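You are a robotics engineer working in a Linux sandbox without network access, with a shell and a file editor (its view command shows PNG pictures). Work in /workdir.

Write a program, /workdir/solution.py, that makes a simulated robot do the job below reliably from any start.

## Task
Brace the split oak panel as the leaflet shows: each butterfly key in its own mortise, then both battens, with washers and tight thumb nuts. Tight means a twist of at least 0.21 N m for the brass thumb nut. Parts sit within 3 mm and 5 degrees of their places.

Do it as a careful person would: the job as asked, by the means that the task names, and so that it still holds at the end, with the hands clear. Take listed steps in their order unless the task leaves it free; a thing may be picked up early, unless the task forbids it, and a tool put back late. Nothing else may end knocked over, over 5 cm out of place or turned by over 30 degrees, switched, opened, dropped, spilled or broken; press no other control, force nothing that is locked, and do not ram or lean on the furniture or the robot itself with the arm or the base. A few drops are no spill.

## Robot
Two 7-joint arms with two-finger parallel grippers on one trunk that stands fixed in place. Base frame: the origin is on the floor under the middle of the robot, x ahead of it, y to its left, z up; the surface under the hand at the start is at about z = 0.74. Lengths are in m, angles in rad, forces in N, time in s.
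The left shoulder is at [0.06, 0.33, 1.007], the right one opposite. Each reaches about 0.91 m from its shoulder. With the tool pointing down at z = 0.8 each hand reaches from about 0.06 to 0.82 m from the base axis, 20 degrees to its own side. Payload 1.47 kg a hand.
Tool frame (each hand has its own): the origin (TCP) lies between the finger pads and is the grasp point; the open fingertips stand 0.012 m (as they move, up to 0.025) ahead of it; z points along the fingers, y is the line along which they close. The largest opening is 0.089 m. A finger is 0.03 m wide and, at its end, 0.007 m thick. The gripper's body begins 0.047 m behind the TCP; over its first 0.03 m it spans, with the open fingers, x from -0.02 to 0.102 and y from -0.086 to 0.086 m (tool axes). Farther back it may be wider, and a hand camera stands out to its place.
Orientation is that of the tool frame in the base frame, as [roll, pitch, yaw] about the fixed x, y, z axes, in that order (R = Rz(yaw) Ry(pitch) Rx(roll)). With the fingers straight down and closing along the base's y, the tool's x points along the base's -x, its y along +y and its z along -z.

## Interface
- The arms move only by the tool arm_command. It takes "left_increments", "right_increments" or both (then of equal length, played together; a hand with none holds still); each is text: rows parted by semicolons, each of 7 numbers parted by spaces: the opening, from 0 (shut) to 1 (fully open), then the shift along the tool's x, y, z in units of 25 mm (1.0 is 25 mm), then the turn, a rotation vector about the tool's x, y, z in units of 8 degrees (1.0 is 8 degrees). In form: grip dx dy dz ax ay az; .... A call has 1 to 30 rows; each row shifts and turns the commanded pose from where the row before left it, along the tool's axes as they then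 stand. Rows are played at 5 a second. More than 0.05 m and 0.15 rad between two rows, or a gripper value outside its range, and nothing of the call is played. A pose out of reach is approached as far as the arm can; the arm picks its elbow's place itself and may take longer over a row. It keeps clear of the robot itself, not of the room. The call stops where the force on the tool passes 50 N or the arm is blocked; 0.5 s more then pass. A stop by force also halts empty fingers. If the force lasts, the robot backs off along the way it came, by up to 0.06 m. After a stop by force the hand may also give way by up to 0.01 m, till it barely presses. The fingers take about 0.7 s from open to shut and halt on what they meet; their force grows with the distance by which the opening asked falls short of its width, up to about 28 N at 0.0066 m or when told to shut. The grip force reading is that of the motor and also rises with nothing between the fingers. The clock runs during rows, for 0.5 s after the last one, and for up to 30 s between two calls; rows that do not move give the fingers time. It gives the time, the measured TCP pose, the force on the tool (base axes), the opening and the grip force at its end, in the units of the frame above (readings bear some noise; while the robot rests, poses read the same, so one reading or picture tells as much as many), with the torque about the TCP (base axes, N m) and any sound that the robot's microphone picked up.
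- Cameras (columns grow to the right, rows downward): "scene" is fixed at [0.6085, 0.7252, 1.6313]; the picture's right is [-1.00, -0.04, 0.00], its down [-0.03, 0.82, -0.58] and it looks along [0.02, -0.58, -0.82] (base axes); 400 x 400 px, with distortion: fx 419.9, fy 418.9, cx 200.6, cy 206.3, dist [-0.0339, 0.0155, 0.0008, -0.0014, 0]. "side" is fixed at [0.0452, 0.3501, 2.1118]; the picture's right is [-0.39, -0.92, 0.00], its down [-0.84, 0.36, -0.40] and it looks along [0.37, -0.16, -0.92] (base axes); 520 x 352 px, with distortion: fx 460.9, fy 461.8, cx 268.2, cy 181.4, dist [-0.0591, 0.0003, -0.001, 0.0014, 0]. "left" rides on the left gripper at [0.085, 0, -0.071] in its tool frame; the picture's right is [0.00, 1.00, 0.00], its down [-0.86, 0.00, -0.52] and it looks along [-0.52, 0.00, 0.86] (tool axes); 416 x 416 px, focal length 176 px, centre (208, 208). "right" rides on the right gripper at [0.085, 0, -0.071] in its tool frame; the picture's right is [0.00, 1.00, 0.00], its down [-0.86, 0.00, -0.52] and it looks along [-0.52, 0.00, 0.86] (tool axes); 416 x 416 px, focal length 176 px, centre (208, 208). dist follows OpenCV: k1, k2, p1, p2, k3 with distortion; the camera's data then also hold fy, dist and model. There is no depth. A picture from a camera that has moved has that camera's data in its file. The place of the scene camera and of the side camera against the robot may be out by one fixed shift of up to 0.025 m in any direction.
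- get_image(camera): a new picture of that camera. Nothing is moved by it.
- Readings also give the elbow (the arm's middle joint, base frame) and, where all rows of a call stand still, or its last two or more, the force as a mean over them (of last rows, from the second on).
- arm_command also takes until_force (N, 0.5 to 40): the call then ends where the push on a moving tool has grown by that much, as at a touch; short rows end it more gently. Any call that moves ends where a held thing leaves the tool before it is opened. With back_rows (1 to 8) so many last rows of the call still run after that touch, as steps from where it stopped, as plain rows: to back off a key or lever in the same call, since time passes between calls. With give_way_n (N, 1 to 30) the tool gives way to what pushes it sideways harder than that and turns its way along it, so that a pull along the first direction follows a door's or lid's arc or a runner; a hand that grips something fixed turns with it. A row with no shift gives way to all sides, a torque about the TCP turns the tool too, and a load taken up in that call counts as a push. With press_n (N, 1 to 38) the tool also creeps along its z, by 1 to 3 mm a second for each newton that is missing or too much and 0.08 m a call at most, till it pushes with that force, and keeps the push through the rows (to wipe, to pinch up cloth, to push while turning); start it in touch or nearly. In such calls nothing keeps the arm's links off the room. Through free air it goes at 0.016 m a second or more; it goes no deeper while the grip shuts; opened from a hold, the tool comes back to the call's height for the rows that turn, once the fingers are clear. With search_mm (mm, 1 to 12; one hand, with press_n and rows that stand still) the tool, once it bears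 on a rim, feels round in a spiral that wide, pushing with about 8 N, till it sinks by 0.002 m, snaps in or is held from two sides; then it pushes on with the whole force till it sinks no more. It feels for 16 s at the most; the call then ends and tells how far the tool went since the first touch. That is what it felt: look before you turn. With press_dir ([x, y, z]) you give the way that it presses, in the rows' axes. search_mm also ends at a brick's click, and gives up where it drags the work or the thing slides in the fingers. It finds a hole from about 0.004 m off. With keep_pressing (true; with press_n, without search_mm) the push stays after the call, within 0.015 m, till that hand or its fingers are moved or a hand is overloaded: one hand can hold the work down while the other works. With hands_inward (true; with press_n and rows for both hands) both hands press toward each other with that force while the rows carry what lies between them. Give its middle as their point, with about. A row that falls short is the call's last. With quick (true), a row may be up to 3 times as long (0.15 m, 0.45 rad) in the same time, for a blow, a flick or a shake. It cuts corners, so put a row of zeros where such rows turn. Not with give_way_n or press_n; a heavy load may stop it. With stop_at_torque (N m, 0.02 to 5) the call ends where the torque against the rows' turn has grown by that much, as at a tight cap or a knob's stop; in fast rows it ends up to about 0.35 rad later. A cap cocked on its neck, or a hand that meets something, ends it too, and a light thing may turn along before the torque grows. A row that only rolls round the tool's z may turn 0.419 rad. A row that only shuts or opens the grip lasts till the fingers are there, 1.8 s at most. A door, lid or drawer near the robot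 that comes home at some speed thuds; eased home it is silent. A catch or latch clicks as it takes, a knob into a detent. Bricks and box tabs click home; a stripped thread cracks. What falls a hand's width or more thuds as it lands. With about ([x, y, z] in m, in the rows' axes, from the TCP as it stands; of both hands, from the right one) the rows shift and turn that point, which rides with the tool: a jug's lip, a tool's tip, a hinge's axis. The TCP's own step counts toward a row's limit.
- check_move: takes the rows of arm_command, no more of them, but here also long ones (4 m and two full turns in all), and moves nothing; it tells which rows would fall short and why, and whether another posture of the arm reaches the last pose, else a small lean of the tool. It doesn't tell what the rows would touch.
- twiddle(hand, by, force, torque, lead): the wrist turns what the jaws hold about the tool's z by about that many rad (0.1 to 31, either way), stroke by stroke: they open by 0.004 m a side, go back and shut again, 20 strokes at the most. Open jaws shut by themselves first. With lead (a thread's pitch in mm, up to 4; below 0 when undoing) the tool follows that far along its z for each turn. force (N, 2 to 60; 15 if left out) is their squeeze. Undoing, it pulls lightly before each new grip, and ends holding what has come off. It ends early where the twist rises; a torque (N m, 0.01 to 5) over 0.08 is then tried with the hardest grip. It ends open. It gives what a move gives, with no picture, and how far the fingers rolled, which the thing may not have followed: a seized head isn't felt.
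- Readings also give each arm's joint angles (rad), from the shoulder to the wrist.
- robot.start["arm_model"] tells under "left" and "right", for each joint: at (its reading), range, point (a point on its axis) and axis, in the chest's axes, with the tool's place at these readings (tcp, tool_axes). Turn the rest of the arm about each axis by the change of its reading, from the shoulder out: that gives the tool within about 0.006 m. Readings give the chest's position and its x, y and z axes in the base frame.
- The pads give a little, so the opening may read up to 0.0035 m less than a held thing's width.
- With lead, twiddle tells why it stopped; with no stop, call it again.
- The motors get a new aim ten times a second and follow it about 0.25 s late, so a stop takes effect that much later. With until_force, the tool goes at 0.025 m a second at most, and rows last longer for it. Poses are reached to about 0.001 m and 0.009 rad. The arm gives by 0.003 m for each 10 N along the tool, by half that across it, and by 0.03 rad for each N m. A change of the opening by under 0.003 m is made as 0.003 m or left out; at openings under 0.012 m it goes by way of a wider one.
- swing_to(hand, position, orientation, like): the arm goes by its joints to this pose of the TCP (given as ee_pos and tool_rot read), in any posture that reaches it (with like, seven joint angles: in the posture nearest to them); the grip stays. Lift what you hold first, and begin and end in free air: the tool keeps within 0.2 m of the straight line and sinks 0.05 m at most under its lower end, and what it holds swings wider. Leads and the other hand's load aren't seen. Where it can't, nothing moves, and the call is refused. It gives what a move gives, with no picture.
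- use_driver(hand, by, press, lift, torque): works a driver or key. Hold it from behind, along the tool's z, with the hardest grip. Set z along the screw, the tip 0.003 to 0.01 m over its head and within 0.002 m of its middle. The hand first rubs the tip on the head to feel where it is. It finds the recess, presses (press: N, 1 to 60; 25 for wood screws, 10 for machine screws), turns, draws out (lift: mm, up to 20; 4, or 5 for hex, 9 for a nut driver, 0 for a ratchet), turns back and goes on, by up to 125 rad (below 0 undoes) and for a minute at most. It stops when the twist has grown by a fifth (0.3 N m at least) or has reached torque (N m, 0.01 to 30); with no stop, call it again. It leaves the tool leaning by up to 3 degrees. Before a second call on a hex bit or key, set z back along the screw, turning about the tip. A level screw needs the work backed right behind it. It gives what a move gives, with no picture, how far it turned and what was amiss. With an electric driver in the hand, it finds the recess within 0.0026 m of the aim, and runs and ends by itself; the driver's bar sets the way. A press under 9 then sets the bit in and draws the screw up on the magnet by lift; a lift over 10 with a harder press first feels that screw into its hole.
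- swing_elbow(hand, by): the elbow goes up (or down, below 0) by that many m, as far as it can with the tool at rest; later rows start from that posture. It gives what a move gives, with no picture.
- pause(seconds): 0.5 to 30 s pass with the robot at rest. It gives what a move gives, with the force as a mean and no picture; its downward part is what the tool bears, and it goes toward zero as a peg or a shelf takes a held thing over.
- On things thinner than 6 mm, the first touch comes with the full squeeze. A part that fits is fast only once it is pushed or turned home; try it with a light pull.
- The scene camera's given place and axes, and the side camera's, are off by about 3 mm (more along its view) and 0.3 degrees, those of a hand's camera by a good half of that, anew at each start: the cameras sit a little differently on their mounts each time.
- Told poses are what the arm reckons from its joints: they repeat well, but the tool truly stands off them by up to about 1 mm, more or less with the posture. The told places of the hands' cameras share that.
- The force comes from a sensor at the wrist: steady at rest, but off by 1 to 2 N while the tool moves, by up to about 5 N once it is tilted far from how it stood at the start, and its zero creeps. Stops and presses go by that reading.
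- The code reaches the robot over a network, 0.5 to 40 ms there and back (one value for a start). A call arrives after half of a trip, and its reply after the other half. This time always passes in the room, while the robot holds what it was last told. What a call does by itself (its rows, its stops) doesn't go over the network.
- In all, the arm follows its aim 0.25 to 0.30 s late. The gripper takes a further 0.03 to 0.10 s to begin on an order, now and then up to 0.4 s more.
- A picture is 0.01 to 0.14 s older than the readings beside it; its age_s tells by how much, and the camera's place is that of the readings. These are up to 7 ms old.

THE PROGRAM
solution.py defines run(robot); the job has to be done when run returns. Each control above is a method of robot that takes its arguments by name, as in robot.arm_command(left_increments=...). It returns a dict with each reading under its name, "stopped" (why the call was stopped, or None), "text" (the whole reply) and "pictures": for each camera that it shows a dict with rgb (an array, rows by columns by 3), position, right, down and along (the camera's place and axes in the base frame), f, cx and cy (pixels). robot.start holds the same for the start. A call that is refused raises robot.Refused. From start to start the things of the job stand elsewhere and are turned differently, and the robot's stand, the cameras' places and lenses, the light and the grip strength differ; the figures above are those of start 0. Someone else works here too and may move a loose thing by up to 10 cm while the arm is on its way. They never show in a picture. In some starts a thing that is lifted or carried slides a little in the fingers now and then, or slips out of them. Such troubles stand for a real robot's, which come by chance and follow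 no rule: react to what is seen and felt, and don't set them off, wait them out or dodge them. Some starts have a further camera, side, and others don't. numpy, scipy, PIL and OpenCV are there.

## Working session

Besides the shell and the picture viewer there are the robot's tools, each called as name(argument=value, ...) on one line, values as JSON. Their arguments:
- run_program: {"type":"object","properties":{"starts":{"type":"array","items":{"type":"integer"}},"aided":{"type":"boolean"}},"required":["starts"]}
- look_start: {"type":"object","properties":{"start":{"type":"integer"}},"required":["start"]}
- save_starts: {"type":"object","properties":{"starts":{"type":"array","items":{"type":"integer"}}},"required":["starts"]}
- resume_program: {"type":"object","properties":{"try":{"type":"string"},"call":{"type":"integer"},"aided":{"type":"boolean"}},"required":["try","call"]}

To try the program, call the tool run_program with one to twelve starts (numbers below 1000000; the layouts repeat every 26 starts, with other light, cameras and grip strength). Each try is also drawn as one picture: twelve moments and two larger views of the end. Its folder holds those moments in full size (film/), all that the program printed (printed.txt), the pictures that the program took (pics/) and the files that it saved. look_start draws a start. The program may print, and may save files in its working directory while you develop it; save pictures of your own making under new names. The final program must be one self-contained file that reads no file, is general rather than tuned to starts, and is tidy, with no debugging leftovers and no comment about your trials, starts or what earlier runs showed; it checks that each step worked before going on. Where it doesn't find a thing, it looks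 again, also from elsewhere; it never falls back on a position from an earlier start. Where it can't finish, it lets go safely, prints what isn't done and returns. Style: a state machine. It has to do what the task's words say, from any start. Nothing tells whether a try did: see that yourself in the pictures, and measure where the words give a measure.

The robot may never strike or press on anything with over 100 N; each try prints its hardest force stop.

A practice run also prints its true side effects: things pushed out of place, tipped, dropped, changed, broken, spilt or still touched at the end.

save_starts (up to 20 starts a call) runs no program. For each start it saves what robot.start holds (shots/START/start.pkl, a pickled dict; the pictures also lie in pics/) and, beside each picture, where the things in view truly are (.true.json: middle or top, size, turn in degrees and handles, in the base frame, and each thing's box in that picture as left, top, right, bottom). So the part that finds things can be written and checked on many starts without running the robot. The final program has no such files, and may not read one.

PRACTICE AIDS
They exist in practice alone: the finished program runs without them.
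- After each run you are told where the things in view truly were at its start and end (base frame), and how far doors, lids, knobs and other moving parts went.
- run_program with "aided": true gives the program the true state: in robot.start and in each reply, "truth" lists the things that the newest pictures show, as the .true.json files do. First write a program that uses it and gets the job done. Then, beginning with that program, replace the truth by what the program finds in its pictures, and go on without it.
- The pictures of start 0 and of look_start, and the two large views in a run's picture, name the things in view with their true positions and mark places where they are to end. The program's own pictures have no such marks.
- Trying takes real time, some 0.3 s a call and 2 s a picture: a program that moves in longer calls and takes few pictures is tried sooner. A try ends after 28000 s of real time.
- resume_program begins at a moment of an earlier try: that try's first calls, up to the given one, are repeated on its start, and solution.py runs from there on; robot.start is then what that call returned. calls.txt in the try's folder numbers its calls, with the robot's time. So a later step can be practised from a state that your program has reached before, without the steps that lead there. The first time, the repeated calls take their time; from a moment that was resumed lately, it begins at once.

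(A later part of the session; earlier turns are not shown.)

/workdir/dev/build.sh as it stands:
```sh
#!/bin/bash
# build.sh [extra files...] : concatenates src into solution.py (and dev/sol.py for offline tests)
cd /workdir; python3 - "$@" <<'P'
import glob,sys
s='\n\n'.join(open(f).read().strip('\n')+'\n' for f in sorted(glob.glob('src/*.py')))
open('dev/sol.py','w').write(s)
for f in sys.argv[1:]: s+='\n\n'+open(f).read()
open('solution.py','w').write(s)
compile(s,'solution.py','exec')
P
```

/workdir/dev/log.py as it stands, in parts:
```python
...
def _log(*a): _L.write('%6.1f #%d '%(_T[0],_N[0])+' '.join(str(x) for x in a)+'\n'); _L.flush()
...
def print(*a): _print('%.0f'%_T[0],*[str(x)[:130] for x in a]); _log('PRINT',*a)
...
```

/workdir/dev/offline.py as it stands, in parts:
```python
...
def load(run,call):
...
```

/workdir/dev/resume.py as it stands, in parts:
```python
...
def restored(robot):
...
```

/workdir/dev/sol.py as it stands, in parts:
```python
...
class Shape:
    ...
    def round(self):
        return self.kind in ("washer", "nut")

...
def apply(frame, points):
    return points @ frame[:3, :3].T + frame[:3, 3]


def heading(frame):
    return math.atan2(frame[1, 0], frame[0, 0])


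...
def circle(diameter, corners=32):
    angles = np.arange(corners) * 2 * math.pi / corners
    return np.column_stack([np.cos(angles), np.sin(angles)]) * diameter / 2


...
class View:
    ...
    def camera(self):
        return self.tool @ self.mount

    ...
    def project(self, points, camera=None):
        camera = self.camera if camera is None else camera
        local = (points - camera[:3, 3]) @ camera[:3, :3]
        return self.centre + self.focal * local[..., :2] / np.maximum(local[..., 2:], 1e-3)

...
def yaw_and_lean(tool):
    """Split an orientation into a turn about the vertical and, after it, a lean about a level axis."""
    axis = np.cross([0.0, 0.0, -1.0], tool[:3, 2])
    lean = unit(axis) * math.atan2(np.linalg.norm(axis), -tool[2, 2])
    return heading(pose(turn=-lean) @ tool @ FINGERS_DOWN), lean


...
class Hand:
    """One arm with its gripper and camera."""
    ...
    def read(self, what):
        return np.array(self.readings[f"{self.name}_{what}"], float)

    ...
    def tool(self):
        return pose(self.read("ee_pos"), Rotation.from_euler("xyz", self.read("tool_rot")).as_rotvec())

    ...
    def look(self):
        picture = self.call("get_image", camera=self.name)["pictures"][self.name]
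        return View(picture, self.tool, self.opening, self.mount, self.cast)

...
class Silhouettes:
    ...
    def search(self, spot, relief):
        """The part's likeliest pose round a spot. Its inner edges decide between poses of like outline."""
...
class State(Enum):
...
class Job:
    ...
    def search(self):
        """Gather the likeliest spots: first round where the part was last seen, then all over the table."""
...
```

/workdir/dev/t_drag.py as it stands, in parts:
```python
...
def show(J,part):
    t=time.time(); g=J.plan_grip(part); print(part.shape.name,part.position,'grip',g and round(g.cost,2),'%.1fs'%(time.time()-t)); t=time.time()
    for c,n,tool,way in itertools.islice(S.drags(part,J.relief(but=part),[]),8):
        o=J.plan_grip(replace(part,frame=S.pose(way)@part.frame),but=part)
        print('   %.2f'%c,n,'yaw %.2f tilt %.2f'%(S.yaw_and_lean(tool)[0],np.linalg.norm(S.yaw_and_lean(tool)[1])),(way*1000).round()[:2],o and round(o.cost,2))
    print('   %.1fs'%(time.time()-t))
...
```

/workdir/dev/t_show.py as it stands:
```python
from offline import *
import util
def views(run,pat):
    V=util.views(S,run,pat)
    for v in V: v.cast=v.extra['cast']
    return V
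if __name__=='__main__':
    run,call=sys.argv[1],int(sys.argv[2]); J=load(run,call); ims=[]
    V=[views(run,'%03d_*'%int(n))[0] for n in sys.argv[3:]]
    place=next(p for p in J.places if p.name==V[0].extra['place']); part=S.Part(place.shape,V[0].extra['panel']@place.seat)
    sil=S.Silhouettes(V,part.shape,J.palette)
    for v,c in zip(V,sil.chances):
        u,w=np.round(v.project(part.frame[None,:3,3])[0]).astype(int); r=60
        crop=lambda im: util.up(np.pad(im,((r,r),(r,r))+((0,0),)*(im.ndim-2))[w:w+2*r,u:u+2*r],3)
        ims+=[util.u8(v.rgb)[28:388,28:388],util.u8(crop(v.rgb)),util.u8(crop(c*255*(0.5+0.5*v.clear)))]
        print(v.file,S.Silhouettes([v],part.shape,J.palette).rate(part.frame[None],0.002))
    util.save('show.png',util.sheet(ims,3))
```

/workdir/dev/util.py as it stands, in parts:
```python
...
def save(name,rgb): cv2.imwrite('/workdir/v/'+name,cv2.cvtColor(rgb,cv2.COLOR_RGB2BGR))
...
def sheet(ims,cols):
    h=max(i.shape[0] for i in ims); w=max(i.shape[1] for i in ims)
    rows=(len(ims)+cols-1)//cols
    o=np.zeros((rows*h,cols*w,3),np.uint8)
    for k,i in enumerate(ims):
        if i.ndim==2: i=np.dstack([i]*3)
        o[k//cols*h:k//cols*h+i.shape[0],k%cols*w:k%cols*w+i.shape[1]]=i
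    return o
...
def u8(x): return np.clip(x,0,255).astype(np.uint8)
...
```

```bash
cd /workdir/dev; grep -E "look .* (pick|inspectD)" ../runs/034_start164/log.txt | awk '$1>610 && $1<720' | tr '\n' ';'; python3 - <<'E'
from t_show import *
import re
run='034_start164'
ns=[int(m[1]) for l in open(f'../runs/{run}/log.txt') if (m:=re.search(r'look (\d+) pick$',l)) and 610<float(l.split()[0])<720]
J=load(run,[int(f.split('/')[-1][2:6]) for f in sorted(glob.glob(f'../runs/{run}/s_*choose*'))][10])
print(ns,J.leaflet[:3,3],S.heading(J.leaflet))
ims=[]
for n in ns:
    v=views(run,'%03d_*'%n)[0]; im=util.u8(v.rgb).copy()
    for p in v.project(S.apply(J.leaflet,np.array([[0,y,0] for y in np.linspace(-.209,.209,40)]))): cv2.circle(im,tuple(int(c) for c in p),1,(255,0,0),-1)
    ims.append(im)
util.save('show.png',util.sheet(ims,3))
E
```

```text
 611.5 #367   look 96 pickD; 617.1 #370   look 97 pick; 632.9 #382   look 100 inspectD; 638.3 #385   look 101 inspectD; 642.0 #387   look 102 inspectD; 645.6 #389   look 103 inspectD; 650.2 #392   look 104 inspectD; 656.0 #394   look 105 inspectD; 661.6 #397   look 106 inspectD; 665.2 #399   look 107 inspectD; 668.9 #401   look 108 inspectD; 673.5 #404   look 109 inspectD; 703.7 #425   look 114 pickD; 708.5 #428   look 115 pick;[97, 115] [0.772 0.105 0.74 ] 0.0
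```

View /workdir/v/show.png

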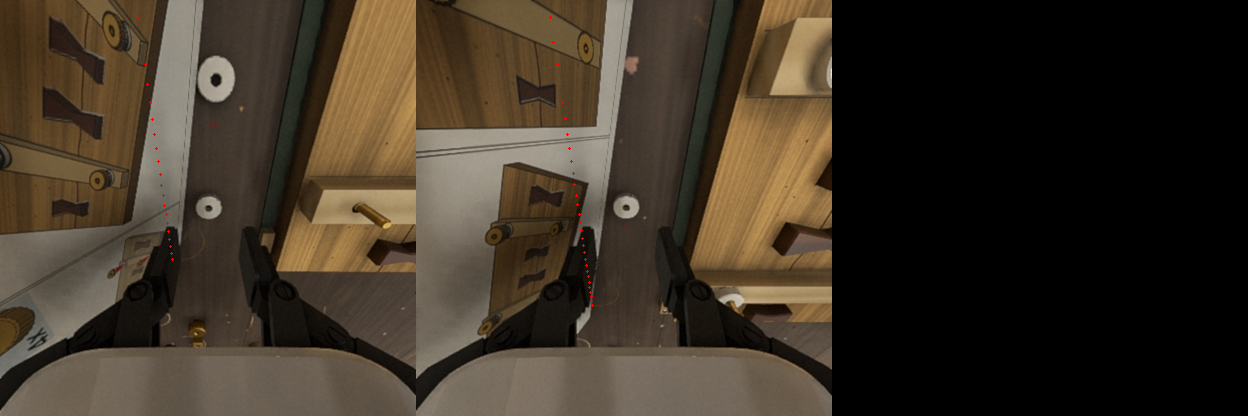

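```bash
cd /workdir/dev; cat > t_leaf.py <<'E'
import glob,gzip,pickle,collections,numpy as np,math
R=collections.defaultdict(list)
for d in sorted(glob.glob('/workdir/runs/0*')):
    fs=sorted(glob.glob(d+'/s_*choose*'))
    if not fs or d.split('/')[-1]<'019' or not glob.glob(d+'/v_*surveyD.pkl'): continue
    D=pickle.load(gzip.open(fs[0],'rb')); n=int(d.split('start')[1]); L=D['leaflet']; P=D['panel']
    R[n%26].append((n,None if L is None else (round((L[0,3]-P[0,3])*1000),round((L[1,3]-P[1,3])*1000),round(math.degrees(math.atan2(L[1,0],L[0,0]))))))
for k in sorted(R): print(k,' '.join(f'{n}:{v}'.replace(' ','') for n,v in R[k]))
E
python3 t_leaf.py
```

```text
0 26:(187,-29,0) 104:(187,-29,0) 130:(187,-29,0) 156:(187,-26,0)
1 105:(211,4,0) 131:(208,-2,0) 157:(208,-5,0)
2 106:(211,4,0) 132:(208,-2,0) 158:(208,4,0)
3 29:(211,1,0) 107:(211,4,0) 133:(211,4,0) 159:(211,4,0)
4 4:(211,-2,0) 108:(211,1,0) 134:(208,4,-1) 160:(208,4,0)
5 31:(199,-11,-1) 109:(199,-8,-1) 135:(199,-5,-2) 161:(199,-5,-1)
6 32:(211,4,0) 6:(211,4,0) 110:(208,4,0) 136:(208,4,0) 162:(211,4,0)
7 33:(211,1,0) 111:(211,-2,0) 137:(211,4,0) 163:(211,4,0)
8 34:(208,-17,0) 112:(208,-17,0) 138:(208,-17,0) 164:(208,-20,0)
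9 113:(196,-20,1) 139:(196,-26,1) 165:(193,-20,1)
10 36:(205,-17,0) 114:(205,-14,0) 140:(202,-17,0) 166:(205,-17,0)
11 37:(211,-17,-1) 115:(211,-20,-1) 141:(208,-20,-1) 167:(211,-17,0)
12 38:(202,13,0) 116:(202,10,0) 142:(202,13,0) 168:(202,10,0)
13 39:(211,1,0) 117:(208,1,0) 143:(211,4,0) 169:(211,1,0)
14 40:(211,4,0) 118:(211,1,0) 144:(211,1,0) 170:(211,4,0)
15 41:(211,1,0) 119:(211,-2,0) 145:(211,1,0) 171:(208,-2,0)
16 120:(208,1,-1) 146:(211,1,0) 172:(211,1,0)
17 121:(211,4,0) 147:(208,-2,0) 173:(211,1,0)
18 122:(199,4,1) 148:(199,7,0) 174:(199,7,1)
19 123:(208,-5,0) 149:(211,1,0) 175:(211,1,0)
20 124:(208,19,0) 150:(208,16,0)
21 125:(193,13,1) 151:(196,4,2)
22 126:(196,10,-2) 152:(196,10,-3)
23 127:(208,-2,0) 153:(211,4,0)
24 128:(208,-5,0) 154:(208,4,0)
25 129:(208,1,0) 155:(211,4,0)
```

```bash
cd /workdir/dev; cat > t_leaf2.py <<'E'
from t_show import *
run=sys.argv[1]; J=load(run,int(sorted(glob.glob(f'../runs/{run}/s_*choose*'))[0].split('/')[-1][2:6])); ims=[]
for n in sys.argv[2:]:
    v=views(run,'%03d_*'%int(n))[0]; im=util.u8(v.rgb).copy(); print(v.file,v.t)
    for p in v.project(S.apply(J.leaflet,np.array([[0,y,0] for y in np.linspace(-.209,.209,40)]))): cv2.circle(im,tuple(int(c) for c in p),1,(255,0,0),-1)
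    ims.append(im[:340])
util.save('show.png',util.sheet(ims,3))
E
ls ../runs/034_start164 | grep -E "^v_0(0|1|9)" | tr '\n' ' '; python3 t_leaf2.py 034_start164 8 9 10 14 96 114
```

```text
v_000_r_calibrateD.pkl v_001_r_calibrateD.pkl v_002_r_calibrateD.pkl v_003_r_calibrateD.pkl v_004_l_calibrateD.pkl v_005_l_calibrateD.pkl v_006_l_calibrateD.pkl v_007_l_calibrateD.pkl v_008_l_surveyD.pkl v_009_l_surveyD.pkl v_010_l_surveyD.pkl v_011_l_surveyD.pkl v_012_l_surveyD.pkl v_013_l_surveyD.pkl v_014_r_surveyD.pkl v_015_r_surveyD.pkl v_016_r_surveyD.pkl v_017_r_pickD.pkl v_018_r_pick.pkl v_019_r_fit.pkl v_090_l_pickD.pkl v_091_l_pick.pkl v_092_l_fit.pkl v_093_l_fit.pkl v_094_l_check.pkl v_095_l_checkD.pkl v_096_l_pickD.pkl v_097_l_pick.pkl v_098_l_searchD.pkl v_099_l_searchD.pkl v_008_l_surveyD.pkl 46.6
v_009_l_surveyD.pkl 48.9
v_010_l_surveyD.pkl 51.3
v_014_r_surveyD.pkl 67.4
v_096_l_pickD.pkl 611.5
v_114_l_pickD.pkl 703.7
```

View /workdir/v/show.png

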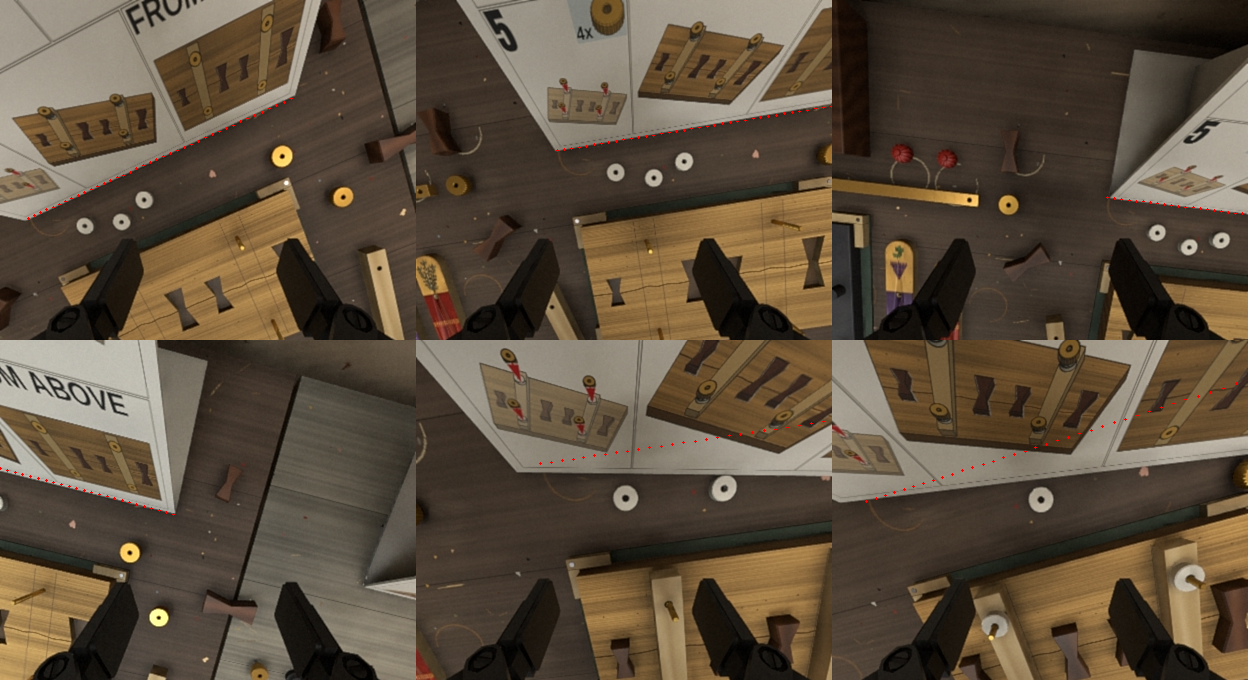

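```bash
cd /workdir/dev; dev=1; ./lg 034_start164 217 392 200 | grep -vE "SWING|found (med|lar|ext)|CHOOSE|SEARCH" | cut -c1-185; grep "look" ../runs/034_start164/log.txt | awk '$1>200 && $1<400 {printf "%s:%s:%s ", $1,$4,$5}'
```

```text
 217.8 #140     r arm_com {} pos [ 817.1 -168.6  773.4] w 9.9 F [-0.6  0.5  0.2] Tz -0.060 yaw -3.040 j7 -0.30  
 223.3 #145   leads [[899.0, -160.0], [602.0, -49.0], [725.0, 20.0]]
 223.3 #145   leads [[899.0, -160.0], [602.0, -49.0], [725.0, 20.0]]
 223.3 #145 INSPECT right 
 244.0 #157   found small key [ 910.4 -163.5  751. ] tilt 0 yaw 168 sc 0.45 truth []
 244.0 #157   found small key [ 910.4 -163.5  751. ] tilt 0 yaw 168 sc 0.46 truth []
 244.0 #157 DRAG right 
 261.3 #159     r arm_com {'until_force': 3.0} pos [ 903.4 -165.9  790. ] w 0.0 F [-0.2  0.4  0.7] Tz -0.060 yaw -2.878 j7 0.13 STOP stopped in row 8 (right hand): the force on the tool
 264.1 #160     r arm_com {'press_n': 5.0} pos [ 892.4 -187.8  791.1] w 0.0 F [ 0.8 -0.1  4.4] Tz -0.090 yaw -2.880 j7 0.18  
 266.1 #162     RETRY go from [ 890.4 -187.3  820.3] to [ 893.  -187.3  826.7] goal [ 892.4 -187.8  826.1]
 266.1 #162   leads [[898.0, -185.0]]
 266.1 #162 INSPECT right 
 286.4 #174   found small key [ 904.8 -169.9  751. ] tilt 0 yaw -12 sc 0.49 truth []
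 286.4 #174 DRAG right 
 304.2 #176     r arm_com {'until_force': 3.0} pos [ 893.  -169.2  787.8] w 0.0 F [-0.5  0.4  0.8] Tz -0.050 yaw -3.139 j7 -0.61 STOP stopped in row 8 (right hand): the force on the too
 307.0 #177     r arm_com {'press_n': 5.0} pos [ 886.6 -193.3  789.7] w 0.0 F [-2.4 -0.1  7. ] Tz -0.010 yaw -3.137 j7 -0.59  
 307.9 #178   leads [[898.0, -194.0]]
 307.9 #178 INSPECT right 
 330.0 #191   found small key [ 903.1 -174.9  751. ] tilt 0 yaw -12 sc 0.49 truth []
 330.0 #191 PICK right 
 340.2 #194   settled [0.4 0.1 0.4] [ 3.4 -1.   4.1] goal [ 892.3 -175.3  796.2]
 341.9 #195     r arm_com {'until_force': 4.0} pos [ 892.7 -174.9  773.9] w 41.5 F [-0.8  0.2  0.6] Tz -0.040 yaw -3.103 j7 -0.24  
 343.1 #196     r arm_com {} pos [ 894.2 -174.9  780.3] w 13.6 F [-0.6 -0.1  5.5] Tz -0.100 yaw -3.104 j7 -0.24  
 343.1 #196   grip small key [ 903.1 -174.9  751. ] tilt 0 yaw -12 sc 0.49 r w18 t0.80 r-0.00 skew0.25 u-7 d3.6 o24 c4.76 STAGE
 343.1 #196 PRINT pick: the fingers closed to 14 mm, which is not the small key
 343.1 #196 RECOVER right 
 344.5 #197     r arm_com {} pos [ 894.  -174.9  780.1] w 23.5 F [-0.8  0.6  0.8] Tz -0.090 yaw -3.104 j7 -0.24  
 346.5 #199     RETRY go from [ 893.4 -174.8  809.4] to [ 894.  -175.2  814.6] goal [ 894.  -174.9  815.1]
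 351.7 #203   leads [[893.0, -179.0], [842.0, -200.0], [710.0, -209.0]]
 351.7 #203   leads [[893.0, -179.0], [842.0, -200.0], [710.0, -209.0]]
 351.7 #203 INSPECT right 
 373.5 #216   found small key [ 900.5 -179.2  751. ] tilt 0 yaw -178 sc 0.51 truth []
 373.5 #216 PICK right 
 382.9 #218   settled [ 0.2 -0.2 -0.2] [ 1.9  2.  -2.9] goal [ 887.1 -183.2  792.6]
 384.6 #219     r arm_com {'until_force': 4.0} pos [ 886.9 -183.5  769.9] w 49.0 F [-0.5  0.2  1. ] Tz -0.040 yaw -2.847 j7 0.23  
 385.8 #220     r arm_com {} pos [ 887.2 -183.4  770.7] w 20.1 F [-0.9  0.2  0.7] Tz -0.060 yaw -2.846 j7 0.23  
 387.1 #221     r arm_com {'until_force': 12.0} pos [ 887.1 -183.5  782. ] w 20.1 F [-0.6  0.   0.3] Tz -0.020 yaw -2.846 j7 0.22  
 387.1 #221   grip small key [ 900.5 -179.2  751. ] tilt 0 yaw -178 sc 0.51 r w18 t0.70 r-0.00 skew0.25 u0 d3.7 o31 c3.62 STAGE
 387.1 #221 SET_DOWN right 
 387.1 #221   landing lean [-0.0, 0.7, 0.0] small key [360.  40. 751.] tilt 0 yaw 150 sc 0.00
209.3:37:pickD 212.1:38:pick 221.3:39:searchD 223.3:40:searchD 225.3:41:inspectD 230.1:42:inspectD 234.6:43:inspectD 239.2:44:inspectD 244.0:45:inspectD 268.3:46:inspectD 273.9:47:inspectD 277.8:48:inspectD 281.6:49:inspectD 286.4:50:inspectD 310.7:51:inspectD 316.5:52:inspectD 320.1:53:inspectD 324.9:54:inspectD 330.0:55:inspectD 350.1:56:searchD 351.7:57:searchD 353.7:58:inspectD 360.2:59:inspectD 364.0:60:inspectD 368.9:61:inspectD 373.5:62:inspectD 
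```

```bash
cd /workdir/dev; python3 t_leaf2.py 034_start164 37 39 41 43 45 46 48 51 56 >/dev/null; python3 -c "
import cv2
a=cv2.imread('/workdir/v/show.png');cv2.imwrite('/workdir/v/show.png',cv2.resize(a,None,fx=.8,fy=.8,interpolation=cv2.INTER_AREA))"
```

```text
(no output)
```

View /workdir/v/show.png

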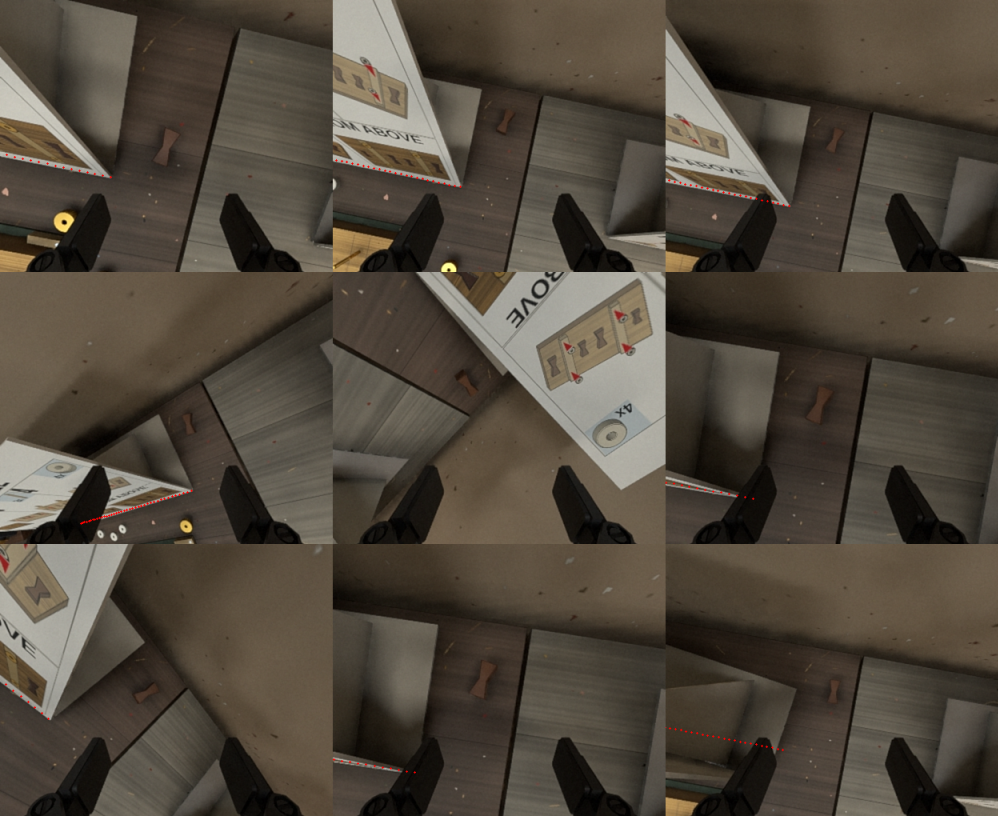

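```bash
cd /workdir/dev; python3 t_leaf2.py 034_start164 52 53 54 55 56 57 >/dev/null; python3 -c "
import cv2
a=cv2.imread('/workdir/v/show.png');cv2.imwrite('/workdir/v/show.png',cv2.resize(a,None,fx=.8,fy=.8,interpolation=cv2.INTER_AREA))"; python3 - <<'E'
from t_show import *
for n in range(51,63):
    v=views('034_start164','%03d_*'%n)[0]; y,l=S.yaw_and_lean(v.tool); print(n,v.t,v.tool[:3,3],'yaw %.2f'%y,l,'cam',v.camera[:3,3])
E
./lg 034_start164 307 352 200 | grep -E "SWING|RETRY"; sed -n '178,203p' ../runs/034_start164/calls.txt | tr '\n' ';'
```

```text
51 310.7 [ 0.834 -0.204  0.824] yaw -2.99 [ 0.082 -0.53   0.   ] cam [ 0.872 -0.198  0.924]
52 316.5 [ 0.848 -0.203  0.835] yaw 1.10 [ 0.096 -0.595  0.   ] cam [ 0.782 -0.282  0.861]
53 320.1 [ 0.848 -0.203  0.837] yaw 2.55 [ 0.094 -0.592  0.   ] cam [ 0.871 -0.258  0.926]
54 324.9 [ 0.848 -0.202  0.897] yaw -2.23 [ 0.1   -0.593  0.   ] cam [ 0.852 -0.143  0.986]
55 330.0 [ 0.848 -0.202  0.834] yaw -0.78 [ 0.095 -0.594  0.   ] cam [ 0.76  -0.147  0.861]
56 350.1 [ 0.83  -0.188  0.916] yaw -2.96 [ 0.097 -0.528  0.   ] cam [ 0.868 -0.181  1.016]
57 351.7 [ 0.779 -0.198  0.915] yaw -2.96 [ 0.097 -0.532  0.   ] cam [ 0.817 -0.191  1.015]
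58 353.7 [ 0.831 -0.19   0.825] yaw -2.96 [ 0.097 -0.532  0.   ] cam [ 0.868 -0.183  0.925]
59 360.2 [ 0.843 -0.188  0.85 ] yaw -0.76 [ 0.109 -0.588  0.   ] cam [ 0.754 -0.136  0.877]
60 364.0 [ 0.843 -0.188  0.906] yaw -2.22 [ 0.105 -0.594  0.   ] cam [ 0.846 -0.129  0.995]
61 368.9 [ 0.843 -0.188  0.851] yaw 2.57 [ 0.11  -0.591  0.   ] cam [ 0.867 -0.242  0.94 ]
62 373.5 [ 0.843 -0.188  0.834] yaw 1.12 [ 0.106 -0.587  0.   ] cam [ 0.778 -0.268  0.86 ]
 316.5 #182     SWING r swing_elbow [0.37, 1.0, -0.31, 1.19, 0.51, 0.4, 1.9] -> [0.23, 0.97, -0.1, 1.21, 0.18, 0.36, 2.09] tool moved [ 0.1 -0.  -0. ] None 1.1s
 324.9 #187     SWING r swing_elbow [-0.14, 0.94, 0.47, 1.17, -0.6, 0.54, -0.44] -> [-0.08, 0.91, 0.36, 1.18, -0.48, 0.51, -0.5] tool moved [-0.  -0.3  0.2] None 1.0s
 330.0 #190     SWING r swing_elbow [-0.17, 1.06, 0.52, 1.16, -0.8, 0.48, -1.77] -> [0.04, 0.98, 0.17, 1.2, -0.29, 0.37, -2.03] tool moved [0.1 0.5 0.3] None 1.3s
 346.5 #199     RETRY go from [ 893.4 -174.8  809.4] to [ 894.  -175.2  814.6] goal [ 894.  -174.9  815.1]
178 307.9 s arm_command;179 310.7 s arm_command;180 310.7 s get_image;181 315.4 s arm_command;182 316.5 s swing_elbow;183 316.5 s get_image;184 320.1 s arm_command;185 320.1 s get_image;186 323.9 s arm_command;187 324.9 s swing_elbow;188 324.9 s get_image;189 328.7 s arm_command;190 330.0 s swing_elbow;191 330.0 s get_image;192 338.5 s arm_command;193 339.4 s arm_command;194 340.2 s arm_command;195 341.9 s arm_command;196 343.1 s arm_command;197 344.5 s arm_command;198 345.6 s arm_command;199 346.5 s arm_command;200 350.1 s arm_command;201 350.1 s get_image;202 351.7 s arm_command;203 351.7 s get_image;
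```

View /workdir/v/show.png

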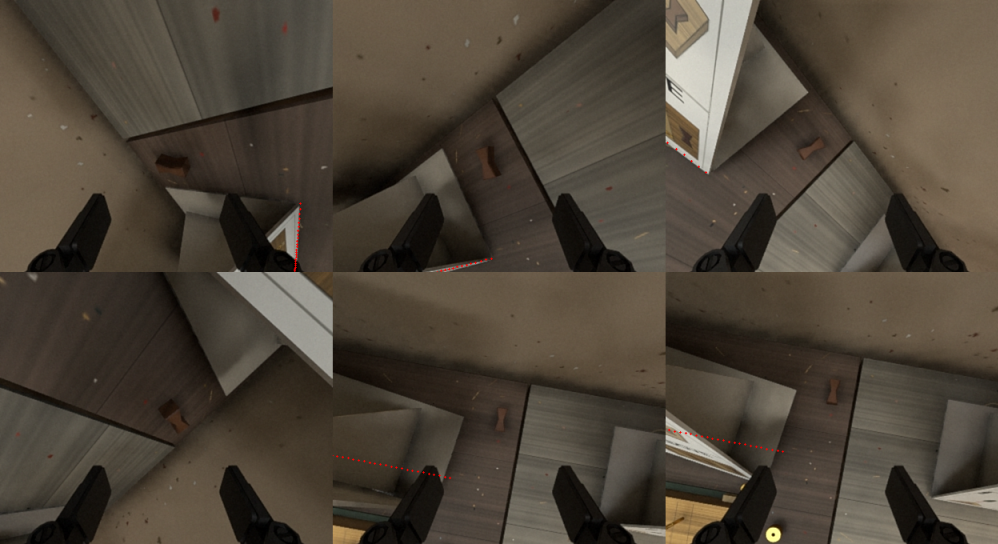

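```bash
cd /workdir; cat > dev/x_leaf.py <<'E'
_play=Hand.play
def _leaf(h): return [(t['name'],t['centre'],t['yaw'],t.get('tilt')) for t in h.readings.get('truth') or [] if 'leaflet' in t['name'] or 'card' in t['name']]
def _stepped(self,steps,**o):
    if o: return _play(self,steps,**o)
    for i in range(0,len(steps),2):
        r=_play(self,steps[i:i+2])
        y,l=yaw_and_lean(self.tool)
        _log('ROW',self.tool[:3,3]*1000,'yaw %.2f'%y,np.round(l*100)[:2],'w %.0f'%(self.opening*1000),'F',self.read('ft_force'),'elbow',self.read('elbow')*1000,_leaf(self))
        if r: return r
Hand.play=_stepped
def run(robot):
    J,s=restored(robot); J.hand.look(); _log([t['name'] for t in J.hand.readings['truth']])
    Job.inspect=lambda J: State.DONE
    J.run(s)
E
ls runs/034_start164 | grep s_019; python3 dev/resume.py 034_start164 191 choose dev/x_leaf.py
```

```text
s_0191_choose.pkl.gz
s_0196_recover.pkl.gz
s_0199_choose.pkl.gz
/workdir/runs/034_start164/s_0191_choose.pkl.gz
```

resume_program(try="034_start164", call=191, aided=true)

```text
start 164: the program ran to its end; ended at 369 s after 36 calls; force stops 0; side effects: none; picture: runs/035_start164/film.png
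truly, at the start (base frame, m): small butterfly key middle [0.828, -0.168, 0.751], turned 79.0 degrees; large butterfly key middle [0.664, 0.422, 0.751], turned -142.0 degrees; medium butterfly key middle [0.818, 0.461, 0.751], turned 94.0 degrees; extra large butterfly key middle [0.661, -0.213, 0.751], turned -1.0 degrees; pale batten middle [0.482, 0.349, 0.749], turned -77.0 degrees; pale batten middle [0.434, -0.127, 0.749], turned -95.0 degrees; thick white washer middle [0.714, 0.185, 0.744], turned -99.0 degrees; thick white washer middle [0.46, 0.446, 0.744], turned 176.0 degrees; thick white washer middle [0.729, 0.14, 0.744], turned 4.0 degrees; thick white washer middle [0.73, 0.237, 0.744], turned -177.0 degrees; brass thumb nut middle [0.325, 0.27, 0.748], turned -130.0 degrees; brass thumb nut middle [0.747, 0.456, 0.748], turned 69.0 degrees; brass thumb nut middle [0.621, -0.117, 0.748], turned 175.0 degrees; brass thumb nut middle [0.707, -0.059, 0.748], turned 110.0 degrees; gilt capital middle [0.384, -0.288, 0.748], turned -90.0 degrees; gilt capital middle [0.444, -0.288, 0.748], turned -90.0 degrees
truly, at the end (base frame, m): small butterfly key middle [0.902, -0.191, 0.751], turned 95.0 degrees; large butterfly key middle [0.564, 0.153, 0.772], turned 90.0 degrees; medium butterfly key middle [0.564, 0.094, 0.772], turned -90.0 degrees; extra large butterfly key middle [0.564, -0.013, 0.772], turned 90.0 degrees; pale batten middle [0.482, 0.349, 0.749], turned -77.0 degrees; pale batten middle [0.434, -0.127, 0.749], turned -95.0 degrees; thick white washer middle [0.714, 0.185, 0.744], turned -99.0 degrees; thick white washer middle [0.46, 0.446, 0.744], turned 176.0 degrees; thick white washer middle [0.729, 0.14, 0.744], turned 4.0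 degrees; thick white washer middle [0.73, 0.237, 0.744], turned -177.0 degrees; brass thumb nut middle [0.325, 0.27, 0.748], turned -130.0 degrees; brass thumb nut middle [0.747, 0.456, 0.748], turned 69.0 degrees; brass thumb nut middle [0.621, -0.117, 0.748], turned 175.0 degrees; brass thumb nut middle [0.707, -0.059, 0.748], turned 110.0 degrees; gilt capital middle [0.564, -0.288, 0.748], turned -90.0 degrees; black column foot middle [0.564, -0.348, 0.747], turned -90.0 degrees
356 set_down: the small key slipped from the right hand
```

```bash
cd /workdir; grep -v "  look" runs/035_start164/log.txt | cut -c1-190 | head -50
```

```text
 330.0 #192 ['small butterfly key', 'large butterfly key', 'medium butterfly key', 'extra large butterfly key', 'pale batten', 'pale batten', 'thick white washer', 'thick white washer', 'thi
 330.0 #192 CHOOSE right 
 330.0 #192 PICK right 
 332.0 #193 ROW [ 847.5 -201.7  910.4] yaw -0.78 [  9. -59.] w 42 F [-0.5 -0.1  0.3] elbow [ 317.1 -313.1 1156.1] [('leaflet', [0.869, 0.105, 0.873], -90.0, 0)]
 333.1 #194 ROW [ 848.1 -201.9  987.1] yaw -0.78 [  9. -59.] w 42 F [-0.4  0.5  0.7] elbow [ 307.9 -312.1 1171.1] [('leaflet', [0.869, 0.105, 0.873], -90.0, 0)]
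 334.4 #195 ROW [ 850.3 -200.3 1025.4] yaw -0.91 [  9. -60.] w 42 F [-0.6  0.2  0.8] elbow [ 305.9 -308.  1172.9] [('leaflet', [0.869, 0.105, 0.873], -90.0, 0)]
 335.4 #196 ROW [ 855.8 -198.3 1025.5] yaw -1.17 [  8. -62.] w 42 F [-0.5 -0.1  0.1] elbow [ 307.9 -301.  1169.1] [('leaflet', [0.869, 0.105, 0.873], -90.0, 0)]
 336.4 #197 ROW [ 860.7 -194.4 1025.1] yaw -1.43 [  7. -65.] w 42 F [-1.1  0.   0.5] elbow [ 309.1 -295.  1167.1] [('leaflet', [0.869, 0.105, 0.873], -90.0, 0)]
 337.4 #198 ROW [ 866.  -191.5 1025.5] yaw -1.69 [  7. -67.] w 42 F [-0.6 -0.1  0.7] elbow [ 309.9 -290.3 1164.2] [('leaflet', [0.869, 0.105, 0.873], -90.0, 0)]
 338.3 #199 ROW [ 870.7 -188.8 1026. ] yaw -1.95 [  6. -69.] w 42 F [-1.1  0.2  1.1] elbow [ 312.  -283.1 1158.9] [('leaflet', [0.869, 0.105, 0.873], -90.0, 0)]
 339.4 #200 ROW [ 875.5 -185.5 1024.6] yaw -2.20 [  6. -72.] w 42 F [-0.6  0.4  0.6] elbow [ 313.1 -277.9 1155.8] [('leaflet', [0.869, 0.105, 0.873], -90.0, 0)]
 340.4 #201 ROW [ 879.8 -182.5 1025.1] yaw -2.46 [  5. -74.] w 42 F [-0.1  0.2  0.2] elbow [ 314.  -272.1 1151. ] [('leaflet', [0.869, 0.105, 0.873], -90.0, 0)]
 341.4 #202 ROW [ 884.8 -179.9 1024.4] yaw -2.72 [  4. -76.] w 42 F [-0.5 -0.4  0.6] elbow [ 316.  -266.9 1146.1] [('leaflet', [0.869, 0.105, 0.873], -90.0, 0)]
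 342.3 #203 ROW [ 890.  -177.4 1024.2] yaw -2.98 [  4. -78.] w 42 F [-0.7  0.   0.6] elbow [ 318.  -261.9 1139.1] [('leaflet', [0.869, 0.105, 0.873], -90.0, 0)]
 344.0 #204 ROW [ 892.5 -176.   992.8] yaw -3.10 [  3. -80.] w 42 F [-0.7  0.1  0.4] elbow [ 319.2 -257.  1134. ] [('leaflet', [0.869, 0.105, 0.873], -90.0, 0)]
 345.1 #205 ROW [ 892.3 -175.9  926.7] yaw -3.10 [  3. -80.] w 42 F [-0.2  0.5  0.6] elbow [ 325.2 -253.1 1118.1] [('leaflet', [0.869, 0.105, 0.873], -90.0, 0)]
 346.8 #206 ROW [ 892.1 -176.   857.4] yaw -3.10 [  3. -80.] w 42 F [-0.3  0.   0.5] elbow [ 335.1 -249.8 1087.9] [('leaflet', [0.869, 0.105, 0.873], -90.0, 0)]
 347.9 #207 ROW [ 891.5 -175.8  823.5] yaw -3.10 [  3. -80.] w 42 F [-0.3  0.4  0.3] elbow [ 339.9 -249.2 1069.1] [('leaflet', [0.869, 0.105, 0.873], -90.0, 0)]
 349.0 #208 ROW [ 892.4 -175.4  796.7] yaw -3.11 [  3. -80.] w 42 F [-0.8  0.4  0.5] elbow [ 343.  -249.  1049.1] [('leaflet', [0.869, 0.105, 0.873], -90.0, 0)]
 349.8 #209 ROW [ 892.6 -175.   796.8] yaw -3.10 [  3. -80.] w 42 F [-0.2  0.3  0.8] elbow [ 344.1 -250.2 1048.9] [('leaflet', [0.869, 0.105, 0.873], -90.0, 0)]
 349.8 #209   settled [0.3 0.3 0.6] [ 2.4  5.  -0.8] goal [ 892.3 -175.3  796.2]
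 351.5 #210     r arm_com {'until_force': 4.0} pos [ 892.4 -175.9  773.3] w 41.5 F [-0.7  0.2  0.6] Tz -0.040 yaw -3.102 j7 -0.23  
 352.7 #211 ROW [ 893.2 -175.6  777.7] yaw -3.10 [  3. -81.] w 15 F [-0.2 -0.4  4. ] elbow [ 345.9 -250.2 1033.1] [('leaflet', [0.869, 0.105, 0.873], -90.0, 0)]
 353.8 #212     r arm_com {'until_force': 12.0} pos [ 892.6 -175.6  785.7] w 13.6 F [-0.9  0.1  0.2] Tz -0.040 yaw -3.101 j7 -0.23  
 353.8 #212   grip small key [ 903.1 -174.9  751. ] tilt 0 yaw -12 sc 0.90 r w18 t0.80 r-0.00 skew0.25 u-7 d3.6 o24 c4.77 STAGE
 353.8 #212 SET_DOWN right 
 353.8 #212   landing lean [0.0, 0.81, 0.0] small key [360.  40. 751.] tilt 0 yaw -30 sc 0.00
 355.6 #213     r arm_com {} pos [ 892.3 -175.2  793. ] w 0.0 F [-0.2  0.1  0.5] Tz -0.040 yaw -3.101 j7 -0.22 STOP stopped in row 1 (right hand): the held thing left the tool; the comma 
 355.6 #213 ROW [ 892.3 -175.2  793. ] yaw -3.10 [  3. -80.] w 0 F [-0.2  0.1  0.5] elbow [ 344. -250. 1047.] [('leaflet', [0.869, 0.105, 0.873], -90.0, 0)]
 355.6 #213   MISS right at [ 892.3 -175.2  793. ] goal [351.4  44.9 795.7] miss 0.584 0.56 span 0.410 turn -1.80 [0.32, 1.26, -0.24, 0.94, 0.08, 0.16, 0.22] | stopped in row 1 (right hand):
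 355.6 #213 PRINT set_down: the small key slipped from the right hand
 355.6 #213 RECOVER right 
 356.5 #214 ROW [ 892.3 -175.2  793.1] yaw -3.10 [  3. -80.] w 10 F [-0.4  0.3  0.5] elbow [ 344. -250. 1047.] [('leaflet', [0.869, 0.105, 0.873], -90.0, 0)]
 357.6 #215 ROW [ 892.4 -175.1  828.3] yaw -3.10 [  3. -80.] w 10 F [-0.5  0.   0.5] elbow [ 339.  -249.  1071.1] [('leaflet', [0.869, 0.105, 0.873], -90.0, 0)]
 357.6 #215 CHOOSE right 
 357.6 #215 SEARCH right 
 358.6 #216 ROW [ 891.5 -174.9  905.5] yaw -3.10 [  4. -80.] w 88 F [-0.5 -0.1  0.6] elbow [ 327.9 -252.8 1112.1] [('leaflet', [0.869, 0.105, 0.873], -90.0, 0)]
 359.7 #217 ROW [ 892.1 -175.8  984.9] yaw -3.10 [  3. -80.] w 88 F [-0.6  0.   1. ] elbow [ 319.  -257.1 1135. ] [('leaflet', [0.869, 0.105, 0.873], -90.0, 0)]
 360.8 #218 ROW [ 875.3 -179.1 1024.5] yaw -3.06 [  5. -73.] w 88 F [-0.2  0.1  0.5] elbow [ 309.  -264.1 1155.9] [('leaflet', [0.869, 0.105, 0.873], -90.0, 0)]
 361.7 #219 ROW [ 844.5 -184.5 1025.2] yaw -2.99 [  9. -59.] w 88 F [-0.3  0.2  0.8] elbow [ 298.9 -273.9 1176. ] [('leaflet', [0.869, 0.105, 0.873], -90.0, 0)]
 363.5 #220 ROW [ 830.7 -188.3  989.7] yaw -2.96 [ 10. -53.] w 88 F [-0.7  0.3  0.9] elbow [ 295.  -277.  1181.9] [('leaflet', [0.869, 0.105, 0.873], -90.0, 0)]
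 364.4 #221 ROW [ 831.1 -188.2  917.3] yaw -2.96 [ 10. -54.] w 88 F [-0.6  0.1  1.3] elbow [ 302.9 -274.  1169.1] [('leaflet', [0.869, 0.105, 0.873], -90.0, 0)]
 366.0 #222 ROW [ 830.7 -188.6  915.6] yaw -2.96 [ 10. -53.] w 88 F [-0.5  0.3  0.7] elbow [ 302.9 -274.  1169.1] [('leaflet', [0.869, 0.105, 0.873], -90.0, 0)]
 367.1 #224 ROW [ 803.7 -192.8  916. ] yaw -2.95 [ 10. -53.] w 88 F [-0.5  0.2  0.7] elbow [ 284.3 -277.1 1196. ] [('leaflet', [0.869, 0.105, 0.873], -90.0, 0)]
 368.1 #225 ROW [ 777.5 -197.9  915.6] yaw -2.95 [ 10. -53.] w 88 F [-0.3  0.1  1. ] elbow [ 265.  -280.1 1217.1] []
 368.8 #226 ROW [ 777.7 -197.8  915.4] yaw -2.95 [ 10. -53.] w 88 F [-0.5  0.   0.9] elbow [ 265.9 -280.  1216. ] []
 368.8 #227   leads [[901.0, -191.0], [673.0, -11.0], [730.0, 19.0]]
 368.8 #227 SEARCH right 
 368.8 #227   leads [[901.0, -191.0], [673.0, -11.0], [730.0, 19.0]]
```

```bash
cd /workdir && ls && wc -l src/*.py && diff -r src bak/src_034 && echo same && cat dev/build.sh
```

```text
bak
dev
pics
runs
shots
solution.py
src
start0
v
   202 src/a_head.py
   212 src/b_view.py
   108 src/c_panel.py
   167 src/d_parts.py
   244 src/e_hands.py
   378 src/f_plan.py
   208 src/f_search.py
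   579 src/g_job.py
  2098 total
same
#!/bin/bash
# build.sh [extra files...] : concatenates src into solution.py (and dev/sol.py for offline tests)
cd /workdir; python3 - "$@" <<'P'
import glob,sys
s='\n\n'.join(open(f).read().strip('\n')+'\n' for f in sorted(glob.glob('src/*.py')))
open('dev/sol.py','w').write(s)
for f in sys.argv[1:]: s+='\n\n'+open(f).read()
open('solution.py','w').write(s)
compile(s,'solution.py','exec')
P
```

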